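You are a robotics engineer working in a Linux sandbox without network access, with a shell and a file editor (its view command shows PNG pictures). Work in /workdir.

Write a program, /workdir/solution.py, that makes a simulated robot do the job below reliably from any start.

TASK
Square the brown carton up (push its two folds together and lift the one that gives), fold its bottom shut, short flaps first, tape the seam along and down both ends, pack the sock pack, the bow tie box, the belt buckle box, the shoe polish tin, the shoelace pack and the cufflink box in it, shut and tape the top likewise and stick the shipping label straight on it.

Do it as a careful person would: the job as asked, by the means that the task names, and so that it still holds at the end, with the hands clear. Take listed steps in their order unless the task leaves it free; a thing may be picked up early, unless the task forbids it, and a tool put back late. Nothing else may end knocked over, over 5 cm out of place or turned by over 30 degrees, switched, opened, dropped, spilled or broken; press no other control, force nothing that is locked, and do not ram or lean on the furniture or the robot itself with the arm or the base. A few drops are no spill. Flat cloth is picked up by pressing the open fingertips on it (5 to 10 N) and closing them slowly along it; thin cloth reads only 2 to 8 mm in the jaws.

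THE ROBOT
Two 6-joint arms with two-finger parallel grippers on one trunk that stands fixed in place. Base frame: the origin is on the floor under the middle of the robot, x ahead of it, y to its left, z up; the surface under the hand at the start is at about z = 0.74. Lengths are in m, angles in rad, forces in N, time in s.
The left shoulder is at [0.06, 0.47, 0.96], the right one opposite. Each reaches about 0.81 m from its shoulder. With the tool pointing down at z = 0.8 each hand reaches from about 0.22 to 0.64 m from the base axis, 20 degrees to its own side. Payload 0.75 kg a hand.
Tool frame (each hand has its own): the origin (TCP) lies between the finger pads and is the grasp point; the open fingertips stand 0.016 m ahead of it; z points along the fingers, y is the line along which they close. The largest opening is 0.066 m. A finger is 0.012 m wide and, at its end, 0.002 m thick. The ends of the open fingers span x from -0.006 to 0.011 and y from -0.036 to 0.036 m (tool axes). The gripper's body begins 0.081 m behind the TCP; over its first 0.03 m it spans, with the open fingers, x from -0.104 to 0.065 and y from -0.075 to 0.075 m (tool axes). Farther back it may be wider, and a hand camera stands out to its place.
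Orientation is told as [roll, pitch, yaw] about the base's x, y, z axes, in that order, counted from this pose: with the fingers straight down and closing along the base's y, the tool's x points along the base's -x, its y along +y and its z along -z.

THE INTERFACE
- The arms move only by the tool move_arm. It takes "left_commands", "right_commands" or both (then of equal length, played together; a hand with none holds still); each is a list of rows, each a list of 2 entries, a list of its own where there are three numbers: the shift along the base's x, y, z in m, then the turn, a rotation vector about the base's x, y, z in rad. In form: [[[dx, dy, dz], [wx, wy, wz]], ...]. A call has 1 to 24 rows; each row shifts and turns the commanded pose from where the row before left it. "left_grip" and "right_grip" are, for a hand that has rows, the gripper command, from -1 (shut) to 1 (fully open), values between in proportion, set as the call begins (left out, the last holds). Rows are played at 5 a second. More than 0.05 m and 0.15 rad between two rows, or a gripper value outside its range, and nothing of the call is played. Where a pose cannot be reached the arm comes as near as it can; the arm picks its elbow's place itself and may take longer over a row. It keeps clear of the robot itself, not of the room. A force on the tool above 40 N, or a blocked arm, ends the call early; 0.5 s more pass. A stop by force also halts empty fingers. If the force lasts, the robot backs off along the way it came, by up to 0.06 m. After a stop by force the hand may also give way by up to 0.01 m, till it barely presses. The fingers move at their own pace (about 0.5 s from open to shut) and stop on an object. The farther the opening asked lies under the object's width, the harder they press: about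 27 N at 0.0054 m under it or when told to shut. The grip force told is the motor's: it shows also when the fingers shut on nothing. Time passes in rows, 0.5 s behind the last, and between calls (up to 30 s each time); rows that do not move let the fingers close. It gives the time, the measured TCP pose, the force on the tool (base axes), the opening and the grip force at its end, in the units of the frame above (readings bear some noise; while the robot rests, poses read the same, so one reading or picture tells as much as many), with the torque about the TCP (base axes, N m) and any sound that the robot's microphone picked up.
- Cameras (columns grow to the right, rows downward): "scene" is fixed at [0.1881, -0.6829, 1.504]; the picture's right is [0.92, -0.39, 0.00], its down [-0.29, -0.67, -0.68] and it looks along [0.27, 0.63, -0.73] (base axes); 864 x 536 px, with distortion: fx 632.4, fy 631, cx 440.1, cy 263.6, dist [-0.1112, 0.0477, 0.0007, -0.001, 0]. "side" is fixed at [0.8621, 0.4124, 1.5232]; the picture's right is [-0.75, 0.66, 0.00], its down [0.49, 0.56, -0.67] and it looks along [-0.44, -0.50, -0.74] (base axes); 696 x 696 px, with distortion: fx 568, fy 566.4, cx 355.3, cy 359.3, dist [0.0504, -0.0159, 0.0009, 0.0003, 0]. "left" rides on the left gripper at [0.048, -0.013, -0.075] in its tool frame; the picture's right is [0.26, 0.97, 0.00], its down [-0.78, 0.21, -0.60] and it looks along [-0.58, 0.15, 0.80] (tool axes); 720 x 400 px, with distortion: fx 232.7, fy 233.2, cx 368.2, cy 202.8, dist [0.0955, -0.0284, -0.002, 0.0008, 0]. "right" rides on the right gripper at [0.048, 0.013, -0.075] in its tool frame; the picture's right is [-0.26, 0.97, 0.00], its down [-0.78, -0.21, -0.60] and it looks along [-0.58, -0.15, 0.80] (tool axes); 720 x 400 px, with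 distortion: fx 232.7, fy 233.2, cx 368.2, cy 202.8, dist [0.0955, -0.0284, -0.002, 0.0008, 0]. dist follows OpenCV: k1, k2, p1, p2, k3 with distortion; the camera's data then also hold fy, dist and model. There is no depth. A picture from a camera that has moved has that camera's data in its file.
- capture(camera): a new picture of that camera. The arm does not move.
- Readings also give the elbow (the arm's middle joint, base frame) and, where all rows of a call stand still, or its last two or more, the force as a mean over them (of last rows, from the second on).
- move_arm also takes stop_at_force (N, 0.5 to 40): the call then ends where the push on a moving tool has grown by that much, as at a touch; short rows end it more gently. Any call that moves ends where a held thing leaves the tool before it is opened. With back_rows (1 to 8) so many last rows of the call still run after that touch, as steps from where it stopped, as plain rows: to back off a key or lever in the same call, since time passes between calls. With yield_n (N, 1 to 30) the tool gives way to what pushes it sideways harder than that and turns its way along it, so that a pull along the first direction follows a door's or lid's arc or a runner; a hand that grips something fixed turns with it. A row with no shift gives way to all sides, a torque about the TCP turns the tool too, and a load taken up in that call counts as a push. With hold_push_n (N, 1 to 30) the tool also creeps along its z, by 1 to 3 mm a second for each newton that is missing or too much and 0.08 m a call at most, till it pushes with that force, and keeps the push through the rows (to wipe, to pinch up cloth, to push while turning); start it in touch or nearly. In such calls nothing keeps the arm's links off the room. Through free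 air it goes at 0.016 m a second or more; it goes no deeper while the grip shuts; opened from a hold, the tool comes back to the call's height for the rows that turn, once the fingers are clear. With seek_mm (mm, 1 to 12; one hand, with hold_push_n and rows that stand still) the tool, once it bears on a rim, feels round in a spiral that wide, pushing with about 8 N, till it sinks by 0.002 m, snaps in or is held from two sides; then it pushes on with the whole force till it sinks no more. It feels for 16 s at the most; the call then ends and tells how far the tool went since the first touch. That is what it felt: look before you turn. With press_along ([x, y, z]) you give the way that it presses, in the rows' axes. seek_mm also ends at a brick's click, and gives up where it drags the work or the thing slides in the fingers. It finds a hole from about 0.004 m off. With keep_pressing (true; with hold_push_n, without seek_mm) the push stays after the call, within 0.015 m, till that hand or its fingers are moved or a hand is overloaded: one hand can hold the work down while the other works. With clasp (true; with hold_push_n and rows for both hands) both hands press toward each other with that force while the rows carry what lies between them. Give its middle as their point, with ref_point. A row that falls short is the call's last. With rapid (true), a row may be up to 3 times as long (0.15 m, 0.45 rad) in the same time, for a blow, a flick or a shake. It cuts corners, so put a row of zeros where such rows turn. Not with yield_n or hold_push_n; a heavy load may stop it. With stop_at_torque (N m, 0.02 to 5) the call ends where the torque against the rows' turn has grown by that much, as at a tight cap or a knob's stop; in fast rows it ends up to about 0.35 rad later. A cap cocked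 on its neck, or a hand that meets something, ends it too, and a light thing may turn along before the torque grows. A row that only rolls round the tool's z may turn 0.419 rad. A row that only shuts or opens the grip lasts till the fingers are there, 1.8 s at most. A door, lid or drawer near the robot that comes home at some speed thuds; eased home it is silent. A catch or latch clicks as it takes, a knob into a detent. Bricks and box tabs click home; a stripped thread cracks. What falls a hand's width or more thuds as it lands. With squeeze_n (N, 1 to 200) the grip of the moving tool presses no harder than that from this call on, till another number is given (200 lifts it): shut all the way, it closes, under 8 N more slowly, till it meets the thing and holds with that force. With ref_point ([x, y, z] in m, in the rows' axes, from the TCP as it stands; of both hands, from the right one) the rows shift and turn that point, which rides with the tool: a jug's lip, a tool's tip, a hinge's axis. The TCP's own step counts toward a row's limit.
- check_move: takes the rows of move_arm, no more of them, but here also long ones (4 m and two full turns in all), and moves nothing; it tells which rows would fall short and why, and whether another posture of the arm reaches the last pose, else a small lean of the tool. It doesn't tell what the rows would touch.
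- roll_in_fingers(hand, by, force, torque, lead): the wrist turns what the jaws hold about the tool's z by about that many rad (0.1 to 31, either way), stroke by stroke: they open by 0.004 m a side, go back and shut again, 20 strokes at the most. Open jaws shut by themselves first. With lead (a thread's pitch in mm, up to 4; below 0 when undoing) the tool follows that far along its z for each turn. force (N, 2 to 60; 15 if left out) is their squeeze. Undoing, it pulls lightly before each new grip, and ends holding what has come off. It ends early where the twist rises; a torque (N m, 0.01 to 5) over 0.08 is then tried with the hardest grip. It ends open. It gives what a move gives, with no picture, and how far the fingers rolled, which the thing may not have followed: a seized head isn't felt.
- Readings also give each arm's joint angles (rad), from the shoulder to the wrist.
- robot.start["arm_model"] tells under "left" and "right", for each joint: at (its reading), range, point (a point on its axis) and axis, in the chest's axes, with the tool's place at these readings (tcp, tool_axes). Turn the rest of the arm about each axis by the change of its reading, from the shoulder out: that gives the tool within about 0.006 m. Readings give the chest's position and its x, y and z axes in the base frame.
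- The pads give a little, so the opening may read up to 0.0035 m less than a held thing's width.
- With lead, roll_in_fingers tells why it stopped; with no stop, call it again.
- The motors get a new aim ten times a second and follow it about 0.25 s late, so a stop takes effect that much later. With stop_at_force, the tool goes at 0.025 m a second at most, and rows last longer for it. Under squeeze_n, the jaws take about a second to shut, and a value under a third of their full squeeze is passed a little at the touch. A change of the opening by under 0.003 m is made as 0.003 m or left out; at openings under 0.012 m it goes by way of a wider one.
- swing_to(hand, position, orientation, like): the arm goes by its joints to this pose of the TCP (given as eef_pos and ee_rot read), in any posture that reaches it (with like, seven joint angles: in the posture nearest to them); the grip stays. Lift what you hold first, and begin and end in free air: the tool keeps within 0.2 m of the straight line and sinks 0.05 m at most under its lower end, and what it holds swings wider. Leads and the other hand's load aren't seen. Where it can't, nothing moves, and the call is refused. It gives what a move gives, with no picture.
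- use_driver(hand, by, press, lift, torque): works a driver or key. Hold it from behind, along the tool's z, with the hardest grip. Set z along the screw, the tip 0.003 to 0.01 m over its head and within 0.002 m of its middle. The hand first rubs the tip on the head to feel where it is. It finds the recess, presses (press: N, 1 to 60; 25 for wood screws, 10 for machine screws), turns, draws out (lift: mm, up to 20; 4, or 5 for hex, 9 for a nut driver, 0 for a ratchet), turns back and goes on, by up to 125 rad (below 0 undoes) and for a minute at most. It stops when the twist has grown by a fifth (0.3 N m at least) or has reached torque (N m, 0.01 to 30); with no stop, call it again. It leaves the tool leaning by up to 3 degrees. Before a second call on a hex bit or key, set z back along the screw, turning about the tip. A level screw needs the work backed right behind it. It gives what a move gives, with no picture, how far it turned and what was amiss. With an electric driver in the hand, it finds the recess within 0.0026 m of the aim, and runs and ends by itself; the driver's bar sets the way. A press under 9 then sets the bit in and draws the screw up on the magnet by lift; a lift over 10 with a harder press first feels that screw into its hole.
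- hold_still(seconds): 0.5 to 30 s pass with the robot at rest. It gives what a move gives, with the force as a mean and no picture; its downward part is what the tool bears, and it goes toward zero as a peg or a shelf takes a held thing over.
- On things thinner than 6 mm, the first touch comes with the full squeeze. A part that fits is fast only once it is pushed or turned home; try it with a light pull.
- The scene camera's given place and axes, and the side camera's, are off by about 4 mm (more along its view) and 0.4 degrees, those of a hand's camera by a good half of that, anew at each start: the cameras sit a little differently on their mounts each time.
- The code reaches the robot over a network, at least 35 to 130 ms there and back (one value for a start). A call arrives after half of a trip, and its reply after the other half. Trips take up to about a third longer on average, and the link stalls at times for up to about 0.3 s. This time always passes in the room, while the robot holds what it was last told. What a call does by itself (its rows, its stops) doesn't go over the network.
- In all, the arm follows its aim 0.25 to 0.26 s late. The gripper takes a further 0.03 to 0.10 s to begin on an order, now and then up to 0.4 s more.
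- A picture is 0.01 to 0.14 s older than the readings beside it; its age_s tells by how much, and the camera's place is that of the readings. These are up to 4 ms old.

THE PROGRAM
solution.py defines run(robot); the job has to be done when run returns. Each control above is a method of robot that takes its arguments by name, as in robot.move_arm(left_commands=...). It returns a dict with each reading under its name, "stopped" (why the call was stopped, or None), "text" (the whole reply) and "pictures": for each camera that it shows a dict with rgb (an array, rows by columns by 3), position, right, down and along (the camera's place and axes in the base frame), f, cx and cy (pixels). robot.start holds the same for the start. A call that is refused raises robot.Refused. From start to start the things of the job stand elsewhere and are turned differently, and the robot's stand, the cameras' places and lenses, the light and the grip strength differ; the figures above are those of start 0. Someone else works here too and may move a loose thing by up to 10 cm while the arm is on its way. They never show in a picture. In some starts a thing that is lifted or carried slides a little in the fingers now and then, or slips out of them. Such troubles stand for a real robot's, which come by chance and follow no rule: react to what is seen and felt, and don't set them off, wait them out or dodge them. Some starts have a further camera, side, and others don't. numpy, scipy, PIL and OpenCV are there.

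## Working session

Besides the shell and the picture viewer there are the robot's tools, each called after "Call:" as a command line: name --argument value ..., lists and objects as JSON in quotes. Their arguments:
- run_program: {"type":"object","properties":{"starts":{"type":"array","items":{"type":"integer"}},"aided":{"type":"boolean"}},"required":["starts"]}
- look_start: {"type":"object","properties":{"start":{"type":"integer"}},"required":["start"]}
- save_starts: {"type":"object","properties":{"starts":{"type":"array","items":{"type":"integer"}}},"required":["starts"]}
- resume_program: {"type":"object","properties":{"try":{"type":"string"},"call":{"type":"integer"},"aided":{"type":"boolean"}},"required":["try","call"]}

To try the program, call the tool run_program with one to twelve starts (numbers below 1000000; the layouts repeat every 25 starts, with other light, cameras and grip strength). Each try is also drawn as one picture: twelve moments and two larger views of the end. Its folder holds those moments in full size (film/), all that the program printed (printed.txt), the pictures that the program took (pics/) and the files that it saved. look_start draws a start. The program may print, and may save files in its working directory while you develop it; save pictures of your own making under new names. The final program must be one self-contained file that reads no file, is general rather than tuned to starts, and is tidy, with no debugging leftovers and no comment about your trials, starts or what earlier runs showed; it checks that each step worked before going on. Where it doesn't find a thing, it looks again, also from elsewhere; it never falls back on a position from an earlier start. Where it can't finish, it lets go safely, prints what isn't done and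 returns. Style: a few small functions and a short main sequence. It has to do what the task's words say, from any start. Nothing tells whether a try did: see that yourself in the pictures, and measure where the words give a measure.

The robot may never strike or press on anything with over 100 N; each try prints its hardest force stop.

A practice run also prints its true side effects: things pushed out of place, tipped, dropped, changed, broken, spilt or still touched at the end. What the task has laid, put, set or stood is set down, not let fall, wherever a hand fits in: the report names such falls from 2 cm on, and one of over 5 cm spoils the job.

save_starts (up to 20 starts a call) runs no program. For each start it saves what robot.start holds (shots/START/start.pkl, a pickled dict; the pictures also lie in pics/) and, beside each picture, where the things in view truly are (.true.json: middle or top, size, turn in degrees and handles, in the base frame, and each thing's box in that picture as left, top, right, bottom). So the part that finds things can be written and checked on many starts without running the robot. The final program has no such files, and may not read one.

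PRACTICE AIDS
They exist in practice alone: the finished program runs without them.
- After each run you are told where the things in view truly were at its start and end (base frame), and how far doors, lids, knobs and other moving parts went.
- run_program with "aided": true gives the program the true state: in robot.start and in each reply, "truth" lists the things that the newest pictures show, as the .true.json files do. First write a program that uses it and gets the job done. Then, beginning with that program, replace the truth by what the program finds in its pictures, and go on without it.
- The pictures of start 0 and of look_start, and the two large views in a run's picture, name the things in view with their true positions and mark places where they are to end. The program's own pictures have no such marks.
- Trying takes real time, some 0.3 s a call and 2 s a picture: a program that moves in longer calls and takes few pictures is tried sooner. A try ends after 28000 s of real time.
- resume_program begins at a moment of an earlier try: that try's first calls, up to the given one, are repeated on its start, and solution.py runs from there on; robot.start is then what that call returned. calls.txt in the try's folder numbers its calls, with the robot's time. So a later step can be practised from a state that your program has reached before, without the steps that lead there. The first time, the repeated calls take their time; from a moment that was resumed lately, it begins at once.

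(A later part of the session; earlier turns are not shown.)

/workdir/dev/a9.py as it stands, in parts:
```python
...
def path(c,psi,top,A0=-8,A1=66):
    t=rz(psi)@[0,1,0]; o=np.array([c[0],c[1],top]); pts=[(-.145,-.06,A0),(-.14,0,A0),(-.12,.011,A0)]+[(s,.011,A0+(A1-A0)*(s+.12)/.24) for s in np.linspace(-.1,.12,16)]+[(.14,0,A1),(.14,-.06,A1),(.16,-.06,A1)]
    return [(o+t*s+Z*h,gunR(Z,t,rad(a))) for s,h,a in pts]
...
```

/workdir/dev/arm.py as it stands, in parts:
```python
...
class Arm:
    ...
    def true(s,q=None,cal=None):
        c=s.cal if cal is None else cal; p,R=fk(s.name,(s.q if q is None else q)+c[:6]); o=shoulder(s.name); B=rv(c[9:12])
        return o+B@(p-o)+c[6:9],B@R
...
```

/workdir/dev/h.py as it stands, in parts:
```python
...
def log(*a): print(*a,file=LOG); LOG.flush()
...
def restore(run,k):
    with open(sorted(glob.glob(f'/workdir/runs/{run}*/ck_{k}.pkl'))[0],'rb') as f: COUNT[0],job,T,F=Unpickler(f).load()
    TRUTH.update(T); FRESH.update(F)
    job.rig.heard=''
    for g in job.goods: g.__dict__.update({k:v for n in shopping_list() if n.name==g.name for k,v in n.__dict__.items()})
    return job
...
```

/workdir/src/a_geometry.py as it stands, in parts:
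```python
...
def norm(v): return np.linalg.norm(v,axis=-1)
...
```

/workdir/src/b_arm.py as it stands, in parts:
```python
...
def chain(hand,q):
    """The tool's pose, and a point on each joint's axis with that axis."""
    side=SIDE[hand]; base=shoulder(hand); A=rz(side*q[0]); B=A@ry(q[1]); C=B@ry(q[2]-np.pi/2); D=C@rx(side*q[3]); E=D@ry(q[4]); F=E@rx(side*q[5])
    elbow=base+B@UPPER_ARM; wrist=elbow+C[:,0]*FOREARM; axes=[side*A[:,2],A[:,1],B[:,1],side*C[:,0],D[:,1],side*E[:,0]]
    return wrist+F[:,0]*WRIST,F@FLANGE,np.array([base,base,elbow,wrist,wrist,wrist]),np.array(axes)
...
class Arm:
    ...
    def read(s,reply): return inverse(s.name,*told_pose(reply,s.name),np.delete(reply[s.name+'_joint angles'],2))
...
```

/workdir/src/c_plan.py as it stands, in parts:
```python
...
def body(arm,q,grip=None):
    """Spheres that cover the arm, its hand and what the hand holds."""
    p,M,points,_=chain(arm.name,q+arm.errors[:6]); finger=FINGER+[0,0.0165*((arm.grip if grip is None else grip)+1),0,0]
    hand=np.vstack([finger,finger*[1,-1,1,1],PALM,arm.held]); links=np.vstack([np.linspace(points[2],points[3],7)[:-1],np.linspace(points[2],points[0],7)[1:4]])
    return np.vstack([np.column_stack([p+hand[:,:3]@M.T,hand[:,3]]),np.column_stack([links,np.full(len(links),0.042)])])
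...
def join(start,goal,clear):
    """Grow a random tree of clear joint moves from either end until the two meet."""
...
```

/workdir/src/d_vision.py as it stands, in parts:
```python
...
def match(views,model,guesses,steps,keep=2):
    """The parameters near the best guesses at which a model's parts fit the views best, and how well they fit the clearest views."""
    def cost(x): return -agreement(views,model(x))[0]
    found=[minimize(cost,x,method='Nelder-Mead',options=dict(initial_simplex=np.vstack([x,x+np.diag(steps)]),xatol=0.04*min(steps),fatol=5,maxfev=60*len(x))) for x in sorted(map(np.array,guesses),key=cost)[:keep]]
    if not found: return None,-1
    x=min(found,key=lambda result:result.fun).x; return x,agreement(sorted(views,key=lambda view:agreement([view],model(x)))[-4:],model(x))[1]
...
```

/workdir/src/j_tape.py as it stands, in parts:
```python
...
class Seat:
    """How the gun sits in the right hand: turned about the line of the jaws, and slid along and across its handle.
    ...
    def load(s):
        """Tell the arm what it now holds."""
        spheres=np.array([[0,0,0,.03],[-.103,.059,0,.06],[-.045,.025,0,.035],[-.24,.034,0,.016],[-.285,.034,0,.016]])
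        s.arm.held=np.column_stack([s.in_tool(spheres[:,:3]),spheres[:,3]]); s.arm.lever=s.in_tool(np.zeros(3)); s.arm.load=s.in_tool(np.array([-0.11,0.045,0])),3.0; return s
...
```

```bash
cd /workdir; python3 -c "
import json;d=json.load(open('start0/pics/000_scene.true.json')) if __import__('os').path.exists('start0/pics/000_scene.true.json') else None; print(d and [t.get('name') for t in d])"; ls shots | head -3; python3 -c "
import json,glob
f=sorted(glob.glob('shots/0/pics/*scene*.true.json'))[0]; d=json.load(open(f)); d=d if isinstance(d,list) else d.get('things',d)
for t in d: print(str(t)[:200])"
```

```text
None
0
1
10
{'name': 'brown carton', 'centre': [0.48, -0.085, 0.742], 'size': [0.24, 0.106, 0.004], 'yaw': -90.0, 'tilt': 0, 'foot_top_z': [0.74, 0.743]}
{'name': 'sock pack', 'centre': [0.342, 0.129, 0.759], 'size': [0.085, 0.05, 0.038], 'yaw': -67.0, 'tilt': 0, 'foot_top_z': [0.74, 0.778], 'box': [309, 189, 364, 241]}
{'name': 'brown carton inside', 'top': [0.433, -0.085, 0.828], 'size': [0.228, 0.158], 'yaw': -90.0}
{'name': 'bow tie box', 'centre': [0.44, 0.12, 0.753], 'size': [0.085, 0.048, 0.026], 'yaw': -92.0, 'tilt': 0, 'foot_top_z': [0.74, 0.766], 'box': [374, 183, 412, 229]}
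{'name': 'belt buckle box', 'centre': [0.43, 0.212, 0.752], 'size': [0.056, 0.05, 0.024], 'yaw': -29.0, 'tilt': 0, 'foot_top_z': [0.74, 0.764], 'box': [352, 165, 386, 190]}
{'name': 'shoe polish tin', 'centre': [0.523, 0.225, 0.751], 'size': [0.053, 0.053, 0.022], 'yaw': -90.0, 'tilt': 0, 'foot_top_z': [0.74, 0.762], 'box': [404, 150, 426, 175]}
{'name': 'shoelace pack', 'centre': [0.51, 0.088, 0.75], 'size': [0.075, 0.034, 0.02], 'yaw': 89.0, 'tilt': 0, 'foot_top_z': [0.74, 0.76], 'box': [418, 189, 451, 227]}
{'name': 'cufflink box', 'centre': [0.63, 0.07, 0.755], 'size': [0.05, 0.044, 0.03], 'yaw': 119.0, 'tilt': 0, 'foot_top_z': [0.74, 0.77], 'box': [480, 177, 517, 212]}
{'name': 'shipping label', 'centre': [0.64, 0.175, 0.815], 'size': [0.076, 0.114, 0.0], 'yaw': -90.0, 'tilt': 0, 'foot_top_z': [0.814, 0.816], 'box': [444, 117, 516, 154]}
{'name': 'brown carton front bottom flap', 'centre': [0.384, -0.085, 0.742], 'handles': [[0.349, -0.046, 0.742]], 'moves': 'turns', 'axis': [0.0, 1.0, 0.0], 'pivot': [0.427, -0.085, 0.742], 'now': 0.0
{'name': 'brown carton left bottom flap', 'centre': [0.388, -0.05, 0.749], 'handles': [[0.353, -0.077, 0.75]], 'moves': 'turns', 'axis': [0.0, -1.0, 0.03], 'pivot': [0.431, -0.05, 0.749], 'now': 0.0, 
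{'name': 'small sail', 'centre': [0.405, 0.332, 0.779], 'size': [0.041, 0.096, 0.043], 'yaw': -90.0, 'tilt': 0, 'foot_top_z': [0.758, 0.801], 'box': [313, 121, 357, 153]}
{'name': 'brown carton back bottom flap', 'centre': [0.384, -0.255, 0.752], 'handles': [[0.349, -0.294, 0.752]], 'moves': 'turns', 'axis': [0.0, -1.0, 0.0], 'pivot': [0.427, -0.255, 0.752], 'now': 0.0
{'name': 'brown carton left wall', 'centre': [0.48, -0.05, 0.749], 'moves': 'turns', 'axis': [-1.0, 0.0, 0.0], 'pivot': [0.48, -0.135, 0.75], 'now': 2.0, 'shut_open': [90.0, 0.0], 'box': [403, 225, 50
{'name': 'brown carton right bottom flap', 'centre': [0.388, -0.29, 0.745], 'handles': [[0.353, -0.263, 0.744]], 'moves': 'turns', 'axis': [0.0, 1.0, -0.03], 'pivot': [0.431, -0.29, 0.745], 'now': -0.
{'name': 'small sail', 'centre': [0.405, 0.387, 0.779], 'size': [0.041, 0.096, 0.043], 'yaw': -90.0, 'tilt': 0, 'foot_top_z': [0.758, 0.801], 'box': [310, 106, 351, 138]}
```

View /workdir/start0/pics/000_scene.png

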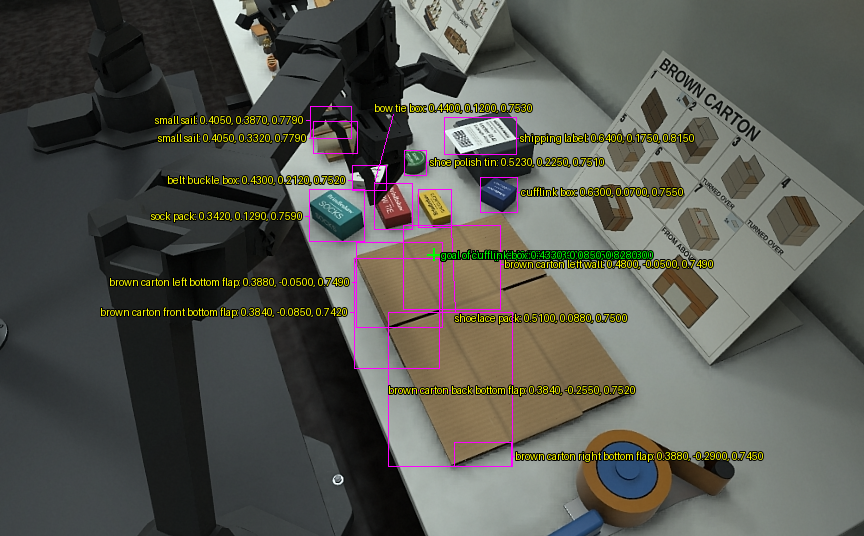

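```bash
cd /workdir && python3 - <<'E'
import cv2,numpy as np,glob
im=cv2.imread(sorted(glob.glob('shots/0/pics/*scene.png'))[0])
src=np.float32([[664,51],[864,192],[711,364],[566,193]]); 
src=np.float32([[664,51],[880,203],[711,364],[566,193]])
W,H=1300,1000; M=cv2.getPerspectiveTransform(src,np.float32([[0,0],[W,0],[W,H],[0,H]]))
cv2.imwrite('v/m.png',cv2.warpPerspective(im,M,(W,H),flags=cv2.INTER_LANCZOS4)[::1,::1][100:1000:,:][::1])
E
```

```text
(no output)
```

View /workdir/v/m.png

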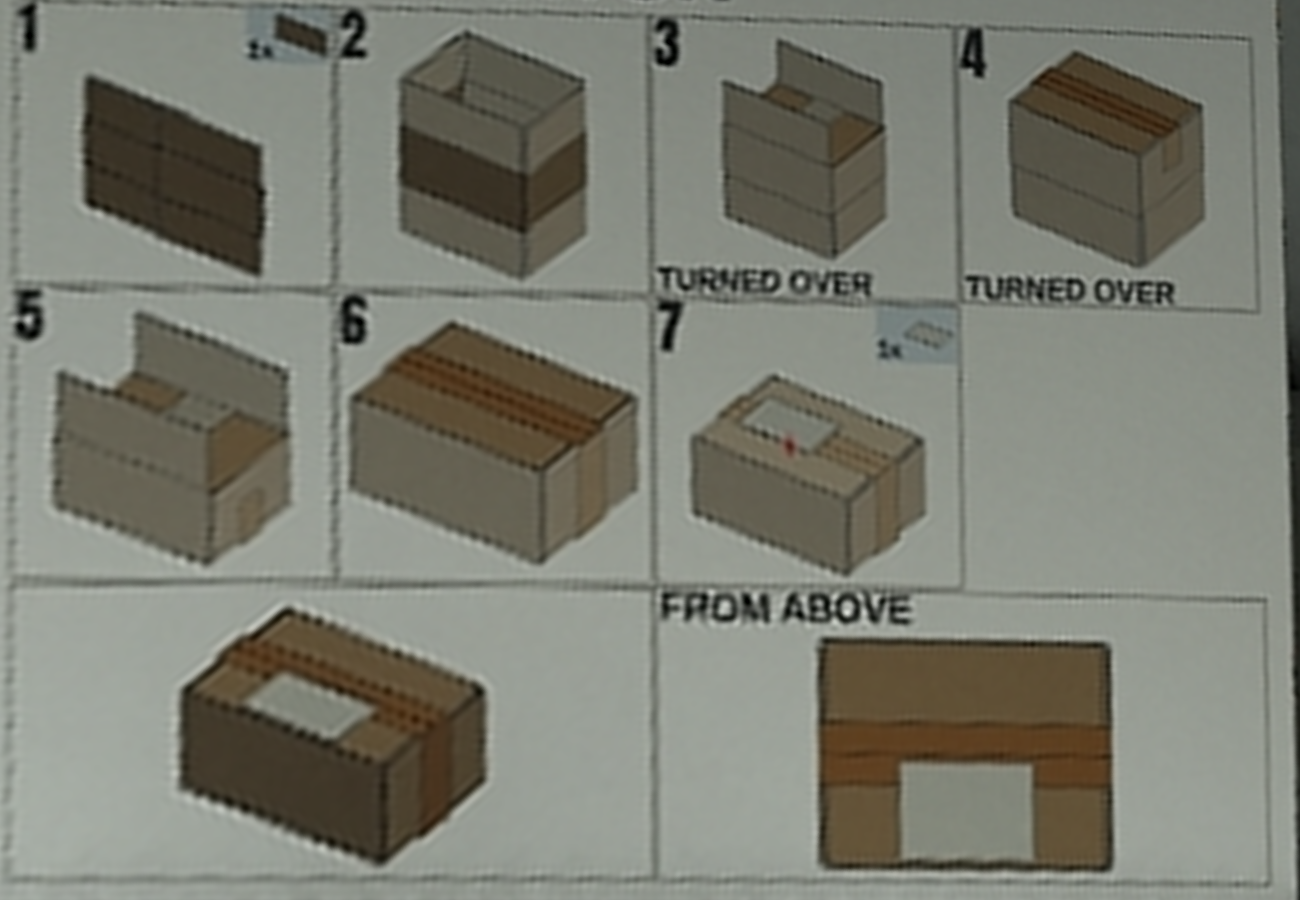

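```bash
cd /workdir && cat dev/h.py | cut -c1-220 | head -70; for d in runs/07[3-9]* runs/08*; do echo -n "$d: "; awk '/## STEP/{s=$3} /## [0-9]+ box [1-9]/{ if(s>=1&&s<=4){ match($0,/ c ?[0-9.]+/); printf "%s:%s ", s, substr($0,RSTART+2,RLENGTH-2)} }' $d/log.txt; echo; done
```

```text
# ---- dev harness
import sys, os, pickle, json, glob, time, traceback
LOG=open('log.txt','w'); np.set_printoptions(precision=3,suppress=True,linewidth=220); deg=np.degrees
def log(*a): print(*a,file=LOG); LOG.flush()
TRUTH={}; FRESH={}; COUNT=[0]; _call=Rig.call
def _logged(s,name,**kw):
    try: r=_call(s,name,**kw)
    except s.robot.Refused as e: COUNT[0]+=1; log(COUNT[0],'!! refused',name,str(e)[:150]); raise
    COUNT[0]+=1
    for t in r.get('truth',[]): TRUTH[t['name']]=t; FRESH[t['name']]=COUNT[0]
    for h,a in s.arms.items():
        if h+'_commands' in kw or kw.get('hand')==h:
            q=a.read(r); p,M=a.pose(q); p0,M0=a.pose()
            log(COUNT[0],name[0],h[0],'at',p,'err',np.round((p-p0)*1000).astype(int),'rot',np.round(turn_of(M@M0.T)*1000).astype(int),'push',np.round(a.push,1),'w',r[h+'_width'],'q',np.round(q,2),'F',r[h+'_force'])
    extra=[l for l in r['text'].split('\n') if l and not l.startswith(('left_','right_','chest','clock','left joints allow','right joints allow','stops so far'))]
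    if extra==['heard: rip']: log('   rip')
    elif extra: log('   !!',COUNT[0],str(extra)[:200])
    return r
Rig.call=_logged
def now(n): return TRUTH[n] if n in TRUTH and COUNT[0]-FRESH[n]<25 else None
def true_box():
    f=lambda *ns:' '.join(('%.0f'%now('brown carton '+n)['now'] if now('brown carton '+n) else '.') for n in ns); c=now('brown carton'); W=('front','left','back','right')
    return f"{c and (c['centre'],c['yaw'],c['tilt'])} wall {f('right wall')} bot {f(*[w+' bottom flap' for w in W])} top {f(*[w+' top flap' for w in W])}"
def watch(name,after,owner=None):
    f=getattr(owner,name) if owner else globals().get(name)
    if f is None: return
    def g(*a,**k):
        t=time.process_time(); out=f(*a,**k)
        try: after(out,time.process_time()-t,*a,**k)
        except Exception as e: log('## watch failed',name,repr(e))
        return out
    setattr(owner,name,g) if owner else globals().__setitem__(name,g)
SHARE=[0]
watch('fit_outline',lambda out,t,*a:SHARE.__setitem__(0,out[1]))
def box_error(box):
    c=now('brown carton')
    if not c: return ''
    m=min((b[0] for b in box.boards()[::6]),key=lambda m:norm(m-c['centre'])); return f"ERR {np.round((m-c['centre'])*1000).astype(int)} {wrap(deg(box.place[2])-c['yaw']-90,180):.1f}"
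watch('find',lambda out,t,box,views,*a:log('##',COUNT[0],'box',int(out),'U' if box.upright else 'L',f'{SHARE[0]:.2f} {t:.0f}s',box.place[:2],f'{deg(box.place[2]):.1f} c{deg(box.corner):.0f}',np.round(box.flaps).astype(in
watch('calibrate',lambda out,t,rig,box,views:log('##',COUNT[0],'cal',out,f'{SHARE[0]:.2f} {t:.0f}s n={len(views)}',box.place,box_error(box),'\n',*[f'{np.round(e*1000).astype(int)}\n' for e in (rig.left.errors,rig.right.e
if os.path.exists('/workdir/dev/h2.py'): exec(open('/workdir/dev/h2.py').read())
class Pickler(pickle.Pickler):
    def persistent_id(s,o):
        if isinstance(o,type) and o.__name__ in globals() and globals()[o.__name__] is o and o.__name__!='Rotation': return o.__name__
class Unpickler(pickle.Unpickler):
    def persistent_load(s,n): return globals()[n]
def checkpoint(job,k):
    rig=job.rig; robot,reply=rig.robot,rig.reply; rig.robot=None; rig.reply={a:b for a,b in reply.items() if a!='pictures'}; views=job.__dict__.pop('views',None)
    with open(f'ck_{k}.pkl','wb') as f: Pickler(f).dump((COUNT[0],job,TRUTH,FRESH))
    rig.robot,rig.reply=robot,reply
def restore(run,k):
    with open(sorted(glob.glob(f'/workdir/runs/{run}*/ck_{k}.pkl'))[0],'rb') as f: COUNT[0],job,T,F=Unpickler(f).load()
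    TRUTH.update(T); FRESH.update(F)
    job.rig.heard=''
    for g in job.goods: g.__dict__.update({k:v for n in shopping_list() if n.name==g.name for k,v in n.__dict__.items()})
    return job
_shoot=Rig.shoot; SHOTS=[]
def _kept(s,name):
    r=s.robot.capture(camera=name); COUNT[0]+=1; log(COUNT[0],'capture',name); c=r['pictures'][name]
    for t in r.get('truth',[]): TRUTH[t['name']]=t; FRESH[t['name']]=COUNT[0]
    with open('shots.pkl','ab') as f: pickle.dump((COUNT[0],name,{k:w for k,w in s.reply.items() if k not in('pictures','text','truth')},{k:w for k,w in c.items() if k!='rgb'},int(c['rgb'][::7,::7].sum()),r.get('truth',[
    return View(s,name,c)
Rig.shoot=_kept
_play=Rig.play
def _snapped(s,**paths):
    out=_play(s,**paths); f=sys._getframe(1); names=[]
    while f: names.append(f.f_code.co_name); f=f.f_back
    if SNAP and SNAP.split(':')[0] in names and not {'travel','look_at_box','look_for'}&set(names):
        for cam in (SNAP.split(':')[1:] or ['scene']): s.shoot(cam)
        log('#t',COUNT[0],true_box())
runs/073_start0: 1:2 1:2 1:23 1:23 
runs/074_start0: 
runs/075_start0: 1:2 1:2 1:93 1:93 2:89 3:87 4:88 4:89 
runs/076_start0: 
runs/077_start0: 
runs/078_start0: 1:2 1:2 1:93 1:93 2:88 3:86 4:87 4:88 
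runs/078_start1: 1:2 1:2 1:2 1:2 1:2 1:2 1:2 1:2 1:2 1:2 1:2 1:2 1:2 1:2 1:2 1:2 1:2 1:2 1:2 1:2 1:2 1:2 1:2 1:2 1:2 1:2 1:179 1:2 1:2 1:2 1:2 1:2 1:2 1:2 1:2 1:2 1:2 1:22 1:22 1:3 1:3 1:2 1:93 2:88 3:87 4:88 4:90 
runs/079_start1: 
runs/080_start1: 1:2 1:2 1:2 1:2 1:2 1:2 1:2 1:2 1:2 1:2 1:2 1:2 
runs/081_start26: 1:2 1:2 1:2 1:2 1:2 1:2 1:2 1:2 1:93 1:93 1:93 2:88 3:88 4:89 4:90 
runs/081_start27: 1:2 1:2 1:2 1:2 1:2 1:2 1:2 1:2 1:2 1:3 1:3 1:3 1:2 1:94 2:94 2:94 
runs/081_start29: 1:2 1:2 1:2 1:94 2:73 3:79 
runs/081_start36: 1:2 1:92 1:92 2:88 3:87 4:88 4:89 
runs/081_start38: 1:2 1:2 1:2 1:2 1:2 1:2 1:2 1:93 1:93 1:93 2:88 3:86 4:87 4:89 
runs/081_start44: 1:2 1:2 1:2 1:2 1:2 1:2 1:2 1:2 1:2 1:2 1:2 1:2 1:2 1:2 1:94 1:94 2:88 3:86 4:87 4:90 
```

```bash
cd /workdir && python3 - <<'E'
import re,glob,numpy as np
for d in sorted(glob.glob('runs/081*')):
    step=0; seq={'l':[],'r':[]}
    for l in open(d+'/log.txt'):
        if m:=re.match(r'## STEP (\d+)',l):
            if step in(4,10): print(d[-7:],step,'\n  l',' '.join(seq['l']),'\n  r',' '.join(seq['r']))
            step=int(m[1]); seq={'l':[],'r':[]}
        if step in (4,10) and (m:=re.match(r'(\d+) m ([lr]) at \[.*?\] err \[(.*?)\].*push \[(.*?)\]',l)):
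            if np.abs(np.array(m[4].split(),float)).sum()>0: seq[m[2]].append('%.0f'%np.linalg.norm(np.array(m[3].split(),float)))
    if step in(4,10): print(d[-7:],step,'\n  l',' '.join(seq['l'][:40]),'\n  r',' '.join(seq['r'][:40]))
E
cat dev/h2.py | cut -c1-200; cat mk sm | cut -c1-250
```

```text
start26 4 
  l 1 1 2 1 1 1 2 2 2 2 2 2 1 1 1 2 4 6 5 2 2 5 9 9 3 1 1 4 3 
  r 4 5 2 2 2 1 1 1 2 4 5 5 4 0 7 7 2 1 1 1 2 3 2 1 1 1 2 1 5
start29 4 
  l 1 1 2 3 3 5 6 8 7 8 7 3 1 2 2 
  r 2 5 8 3 2 7 8 9 10 13 14 19 24 29 35
start36 4 
  l 1 3 3 3 3 3 3 2 1 2 3 2 3 3 2 3 4 7 7 6 5 4 8 5 2 2 2 5 5 
  r 6 4 2 2 2 2 1 2 1 3 5 6 6 4 5 5 4 1 1 1 1 2 1 1 1 2 1 1 0
start36 10 
  l 1 3 1 0 0 0 2 2 2 1 2 2 2 2 3 2 1 5 4 5 7 8 9 9 6 3 2 4 3 
  r 2 4 2 1 2 2 4 4 4 3 1 1 1 1 6 4 2 2 1 0 2 3 1 1 2 2 3 4 1
start38 4 
  l 1 3 1 0 1 2 1 1 1 2 2 2 1 2 3 3 4 4 4 5 2 5 9 6 3 2 4 6 7 
  r 2 3 2 2 2 6 5 5 5 4 4 4 2 7 8 4 2 1 1 1 0 1 2 1 2 3 1 1 2
start44 4 
  l 2 2 1 2 1 1 1 1 3 3 4 2 3 2 2 2 3 7 5 4 2 3 12 12 8 4 2 2 2 
  r 3 3 1 2 2 1 1 2 3 4 5 6 1 2 6 7 5 2 0 0 0 2 2 1 1 1 1 0 2
start44 10 
  l 1 3 1 2 1 2 1 1 2 3 3 4 4 2 3 3 3 5 4 6 6 6 9 10 4 1 3 4 3 
  r 1 2 1 1 1 1 2 2 4 5 3 3 1 1 4 6 4 2 1 1 1 1 1 0 1 1 3 3 0
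def thing_error(s):
    t=TRUTH.get({'tape gun':'blue tape gun','label':'shipping label'}.get(s.name,s.name))
    if not t or s.place is None: return ''
    p,K=s.frame(); yaw=t['yaw']
    if s.name=='tape gun': p=p+K@[-0.041,-0.008,0]; period=360
    elif s.name=='label': yaw+=90; period=180
    else: period=1e-3 if s.round else 90 if s.size[0]<0.06 else 180
    return f"ERR {np.round((p-t['centre'])[:2]*1000).astype(int)} {wrap(deg(s.place[2])-yaw,period):.0f}"
watch('match',lambda out,t,*a:SHARE.__setitem__(0,out[1]))
watch('find',lambda out,t,s,views,*a:log('##',COUNT[0],s.name,out,f'{SHARE[0]:.2f} {t:.1f}s',s.place,thing_error(s)),Thing)
watch('measure_seat',lambda out,t,*a:log('##',COUNT[0],'seat',out.slip,f'{SHARE[0]:.2f}'))
_withdraw=withdraw
def withdraw(job):
    if sys.exc_info()[1]: log('## TROUBLE',COUNT[0],repr(sys.exc_info()[1]),'>'.join(f.name for f in traceback.extract_tb(sys.exc_info()[2])))
    _withdraw(job)
for _n in ('tape_gaps','label_skew','is_packed','put_aside','free_up','slide','set_down','take','roll_up','roll_down','hold_down','gives','lift_fold','feel_wall'): watch(_n,lambda out,t,*a,_n=_n:log('
watch('box_moved',lambda out,t,*a:log('##',COUNT[0],'moved',out),Job)
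#!/bin/bash
# mk [STOP] [RUN STEP]: dev build; EXP=file appends an experiment
cd /workdir; R=None; [ -n "$2" ] && R="('$2',$3)"
{ cat src/*.py; echo "RESUME=$R; STOP=${1:-99}; SNAP='$SNAP'"; cat dev/h.py $EXP; } > solution.py; python3 -m py_compile solution.py
#!/bin/bash
# sm RUN: terse summary per try
cd /workdir; for d in runs/$1*; do echo "== $d G=$(python3 - <<P
import pickle
f=open('$d/shots.pkl','rb'); g=0
try:
    while 1: r=pickle.load(f)[2]; g=max(g,r['right_grip_force'])
except EOFError: print(g)
P
)"; python3 - $d/log.txt <<'P'
import sys,re
out=[]
for l in open(sys.argv[1]):
    l=l.rstrip()
    if m:=re.match(r'## STEP (\d+).* at call (\d+)',l): out.append(f'[{m[1]}@{m[2]}]')
    elif m:=re.match(r'## TROUBLE (\d+) \w+\((.*)\) (.*)',l): out.append(f'\n  T{m[1]} {m[2][:60]} {">".join(x for x in m[3].split(">") if x not in ("do","g","run"))[-50:]}\n ')
    elif m:=re.match(r'## (\d+) (gives|roll_up|roll_down|hold_down|set_down|is_packed) False',l): out.append(f'{m[2]}!{m[1]}')
    elif m:=re.match(r'## (\d+) (moved|free_up|slide|put_aside) True',l): out.append(m[2][0].upper())
    elif m:=re.match(r'## (\d+) (tape_gaps) (\d+)',l): out.append('g'+m[3])
    elif m:=re.match(r'## (\d+) label_skew (\S{1,4})',l): out.append('skew'+m[2])
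    elif m:=re.match(r'## (\d+) seat \[ ?(\S{4})',l): out.append('seat'+m[2])
    elif m:=re.match(r'## (\d+) (.*) False \d\.\d\d',l): out.append(f'lost:{m[2][:5]}{m[1]}')
    elif m:=re.match(r'\s+!! (\d+) (.*)',l):
        for k,n in (('40 N','F40'),('blocked','blk'),('left the tool','slip'),('robot.s body','body'),('out of reach','oor'),('thud','thud'),('leant','leant'),('snap','snap')):
            if re.search(k,m[2]): out.append(n+(m[1] if n!='snap' else '')); break
    elif 'refused' in l: out.append('ref')
s=' '+' '.join(out); s=re.sub(r'( ref)+',' ref',s); print(s[:1100])
P
done
```

```bash
cd /workdir && grep -E "^98[3-9] |^99[0-1] |!! 98" runs/081_start44/log.txt | cut -c1-230; cat dev/lib.py | cut -c1-200 | head -30; python3 - <<'E'
exec(open('/workdir/dev/lib.py').read())
job=restore('081_start44',11); r=job.rig.right; Seat(r).load(); r.grip=-1
a=np.array([1.43,.21,1.89,-1.22,2.14,0]); b=np.array([.38,.1,1.99,.45,1.31,.15])
for t in np.linspace(0,1,11):
    q=a+(b-a)*t; S=body(r,q); p,M,pts,_=chain('right',q); ua=np.linspace(pts[2],pts[0],9)
    d=norm(S[:-9,None,:3]-ua)-S[:-9,3:]; i,j=np.unravel_index(d.argmin(),d.shape); print(t.round(1),p.round(2),'min to upper arm axis',d.min().round(3),i,j,'elbow',pts[2].round(2))
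print(job.rig.left.q.round(2))
E
```

```text
983 m r at [0.067 0.033 0.93 ] err [ 7 -2  0] rot [-4 -8 -4] push [0. 0. 0.] w 0.022 q [ 1.96  0.72  1.41 -1.28  1.5   0.93] F [-2.7, 12.5, -9.4]
   !! 983 ['heard: snap']
984 m l at [ 0.411 -0.027  0.918] err [-1  1  1] rot [ 5  2 -3] push [0. 0. 0.] w 0.0 q [ 0.85  0.67  1.14  0.4   0.97 -1.58] F [-0.9, 1.7, -5.1]
985 m l at [0.498 0.586 1.032] err [ 352 -172    0] rot [  109   265 -1520] push [0. 0. 0.] w 0.0 q [-0.33 -0.03  1.8   0.18  0.82 -0.72] F [9.8, 3.2, 2.3]
986 m l at [0.146 0.756 1.034] err [ 0 -2  2] rot [9 1 2] push [0. 0. 0.] w 0.0 q [-1.3  -0.61  2.35 -0.01  0.7   0.01] F [1.5, 5.8, 3.6]
987 m r at [ 0.255 -0.248  1.096] err [ 0 -2  1] rot [5 1 6] push [0. 0. 0.] w 0.022 q [ 1.43  0.21  1.89 -1.22  2.14  0.01] F [1.8, 8.9, -6.1]
988 m r at [ 0.321 -0.28   0.935] err [-136   44  -53] rot [-435  105  866] push [0. 0. 0.] w 0.0216 q [0.38 0.1  1.99 0.45 1.31 0.15] F [9.4, 3.4, -6.1]
   !! 988 ['the right upper arm leant on something, up to 4 N']
989 m r at [ 0.455 -0.326  0.988] err [-3 -1  0] rot [-7  3 -5] push [0. 0. 0.] w 0.0216 q [0.02 0.06 2.03 1.03 1.01 0.21] F [11.3, -0.6, -6.3]
990 m r at [ 0.443 -0.619  0.855] err [-3  0 -1] rot [ 7 12 -5] push [0. 0. 0.] w 0.0216 q [-0.65  0.28  2.46  2.09  0.76  0.42] F [0.7, -1.0, 0.6]
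991 m r at [ 0.449 -0.619  0.776] err [3 0 6] rot [-4 -8  3] push [0. 0. 0.] w 0.022 q [-0.53  0.43  2.3   1.91  0.39  0.64] F [-6.8, 3.1, 2.5]
import glob,os,json,pickle,sys
os.makedirs('/tmp/off',exist_ok=True); os.chdir('/tmp/off')
for f in sorted(glob.glob('/workdir/src/*.py')): exec(compile(open(f).read(),f,'exec'))
RESUME=None; SNAP=''; exec(open('/workdir/dev/h.py').read()); os.chdir('/workdir')
class Start:
    class Refused(Exception): pass
    def __init__(s,k): s.start=pickle.load(open(f'/workdir/shots/{k}/start.pkl','rb'))
def truth0(k):
    T={}
    for f in glob.glob(f'/workdir/shots/{k}/pics/*.true.json'):
        for t in json.load(open(f))['things']: T[t['name']]=t
    return T
def shots(run):
    """[(call,name,reply,picture,truth)] of a run"""
    d=sorted(glob.glob(f'/workdir/runs/{run}*'))[-1]; out=[]; f=open(d+'/shots.pkl','rb'); pics={}
    for p in sorted(glob.glob(d+'/pics/*.png')): pics.setdefault(p.split('_')[-1][:-4],[]).append(p)
    while True:
        try: out.append(pickle.load(f))
        except EOFError: break
    cache=d+'/sums.pkl'
    if os.path.exists(cache): sums=pickle.load(open(cache,'rb'))
    else:
        sums={(n,int(cv2.imread(p)[::7,::7].sum())):p for n in pics for p in pics[n]}; pickle.dump(sums,open(cache,'wb'))
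    for s in out: s[3]['file']=sums.get((s[1],s[4]))
    out=[s for s in out if s[3]['file']]
    return out
def view_of(rig,s):
    rig.reply=s[2]; rgb=cv2.imread(s[3]['file'])[:,:,::-1].copy(); assert int(rgb[::7,::7].sum())==s[4],s[3]['file']; v=View(rig,s[1],dict(s[3],rgb=rgb)); v.rgb=rgb; v.call=s[0]; return v
def sketch(v,hulls,im=None,col=(0,255,0)):
    im=(255*(v.rgb[:,:,::-1]/255.)**0.8).astype(np.uint8).copy() if im is None else im
0.0 [ 0.25 -0.24  1.09] min to upper arm axis 0.119 26 2 elbow [ 0.08 -0.35  1.24]
0.1 [ 0.27 -0.26  1.06] min to upper arm axis 0.121 26 3 elbow [ 0.09 -0.36  1.24]
0.2 [ 0.28 -0.29  1.03] min to upper arm axis 0.113 26 5 elbow [ 0.1  -0.36  1.24]
0.3 [ 0.28 -0.31  1.  ] min to upper arm axis 0.096 26 6 elbow [ 0.11 -0.37  1.24]
0.4 [ 0.28 -0.32  0.98] min to upper arm axis 0.071 26 7 elbow [ 0.12 -0.38  1.25]
0.5 [ 0.27 -0.32  0.95] min to upper arm axis 0.048 26 8 elbow [ 0.12 -0.39  1.25]
0.6 [ 0.27 -0.32  0.94] min to upper arm axis 0.041 26 8 elbow [ 0.13 -0.4   1.25]
0.7 [ 0.27 -0.31  0.93] min to upper arm axis 0.072 26 8 elbow [ 0.14 -0.41  1.25]
0.8 [ 0.27 -0.3   0.92] min to upper arm axis 0.122 26 8 elbow [ 0.14 -0.42  1.25]
0.9 [ 0.29 -0.29  0.92] min to upper arm axis 0.161 27 8 elbow [ 0.14 -0.43  1.25]
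1.0 [ 0.32 -0.28  0.93] min to upper arm axis 0.196 27 8 elbow [ 0.14 -0.44  1.25]
[-1.3  -0.6   2.35  0.    0.7   0.  ]
```

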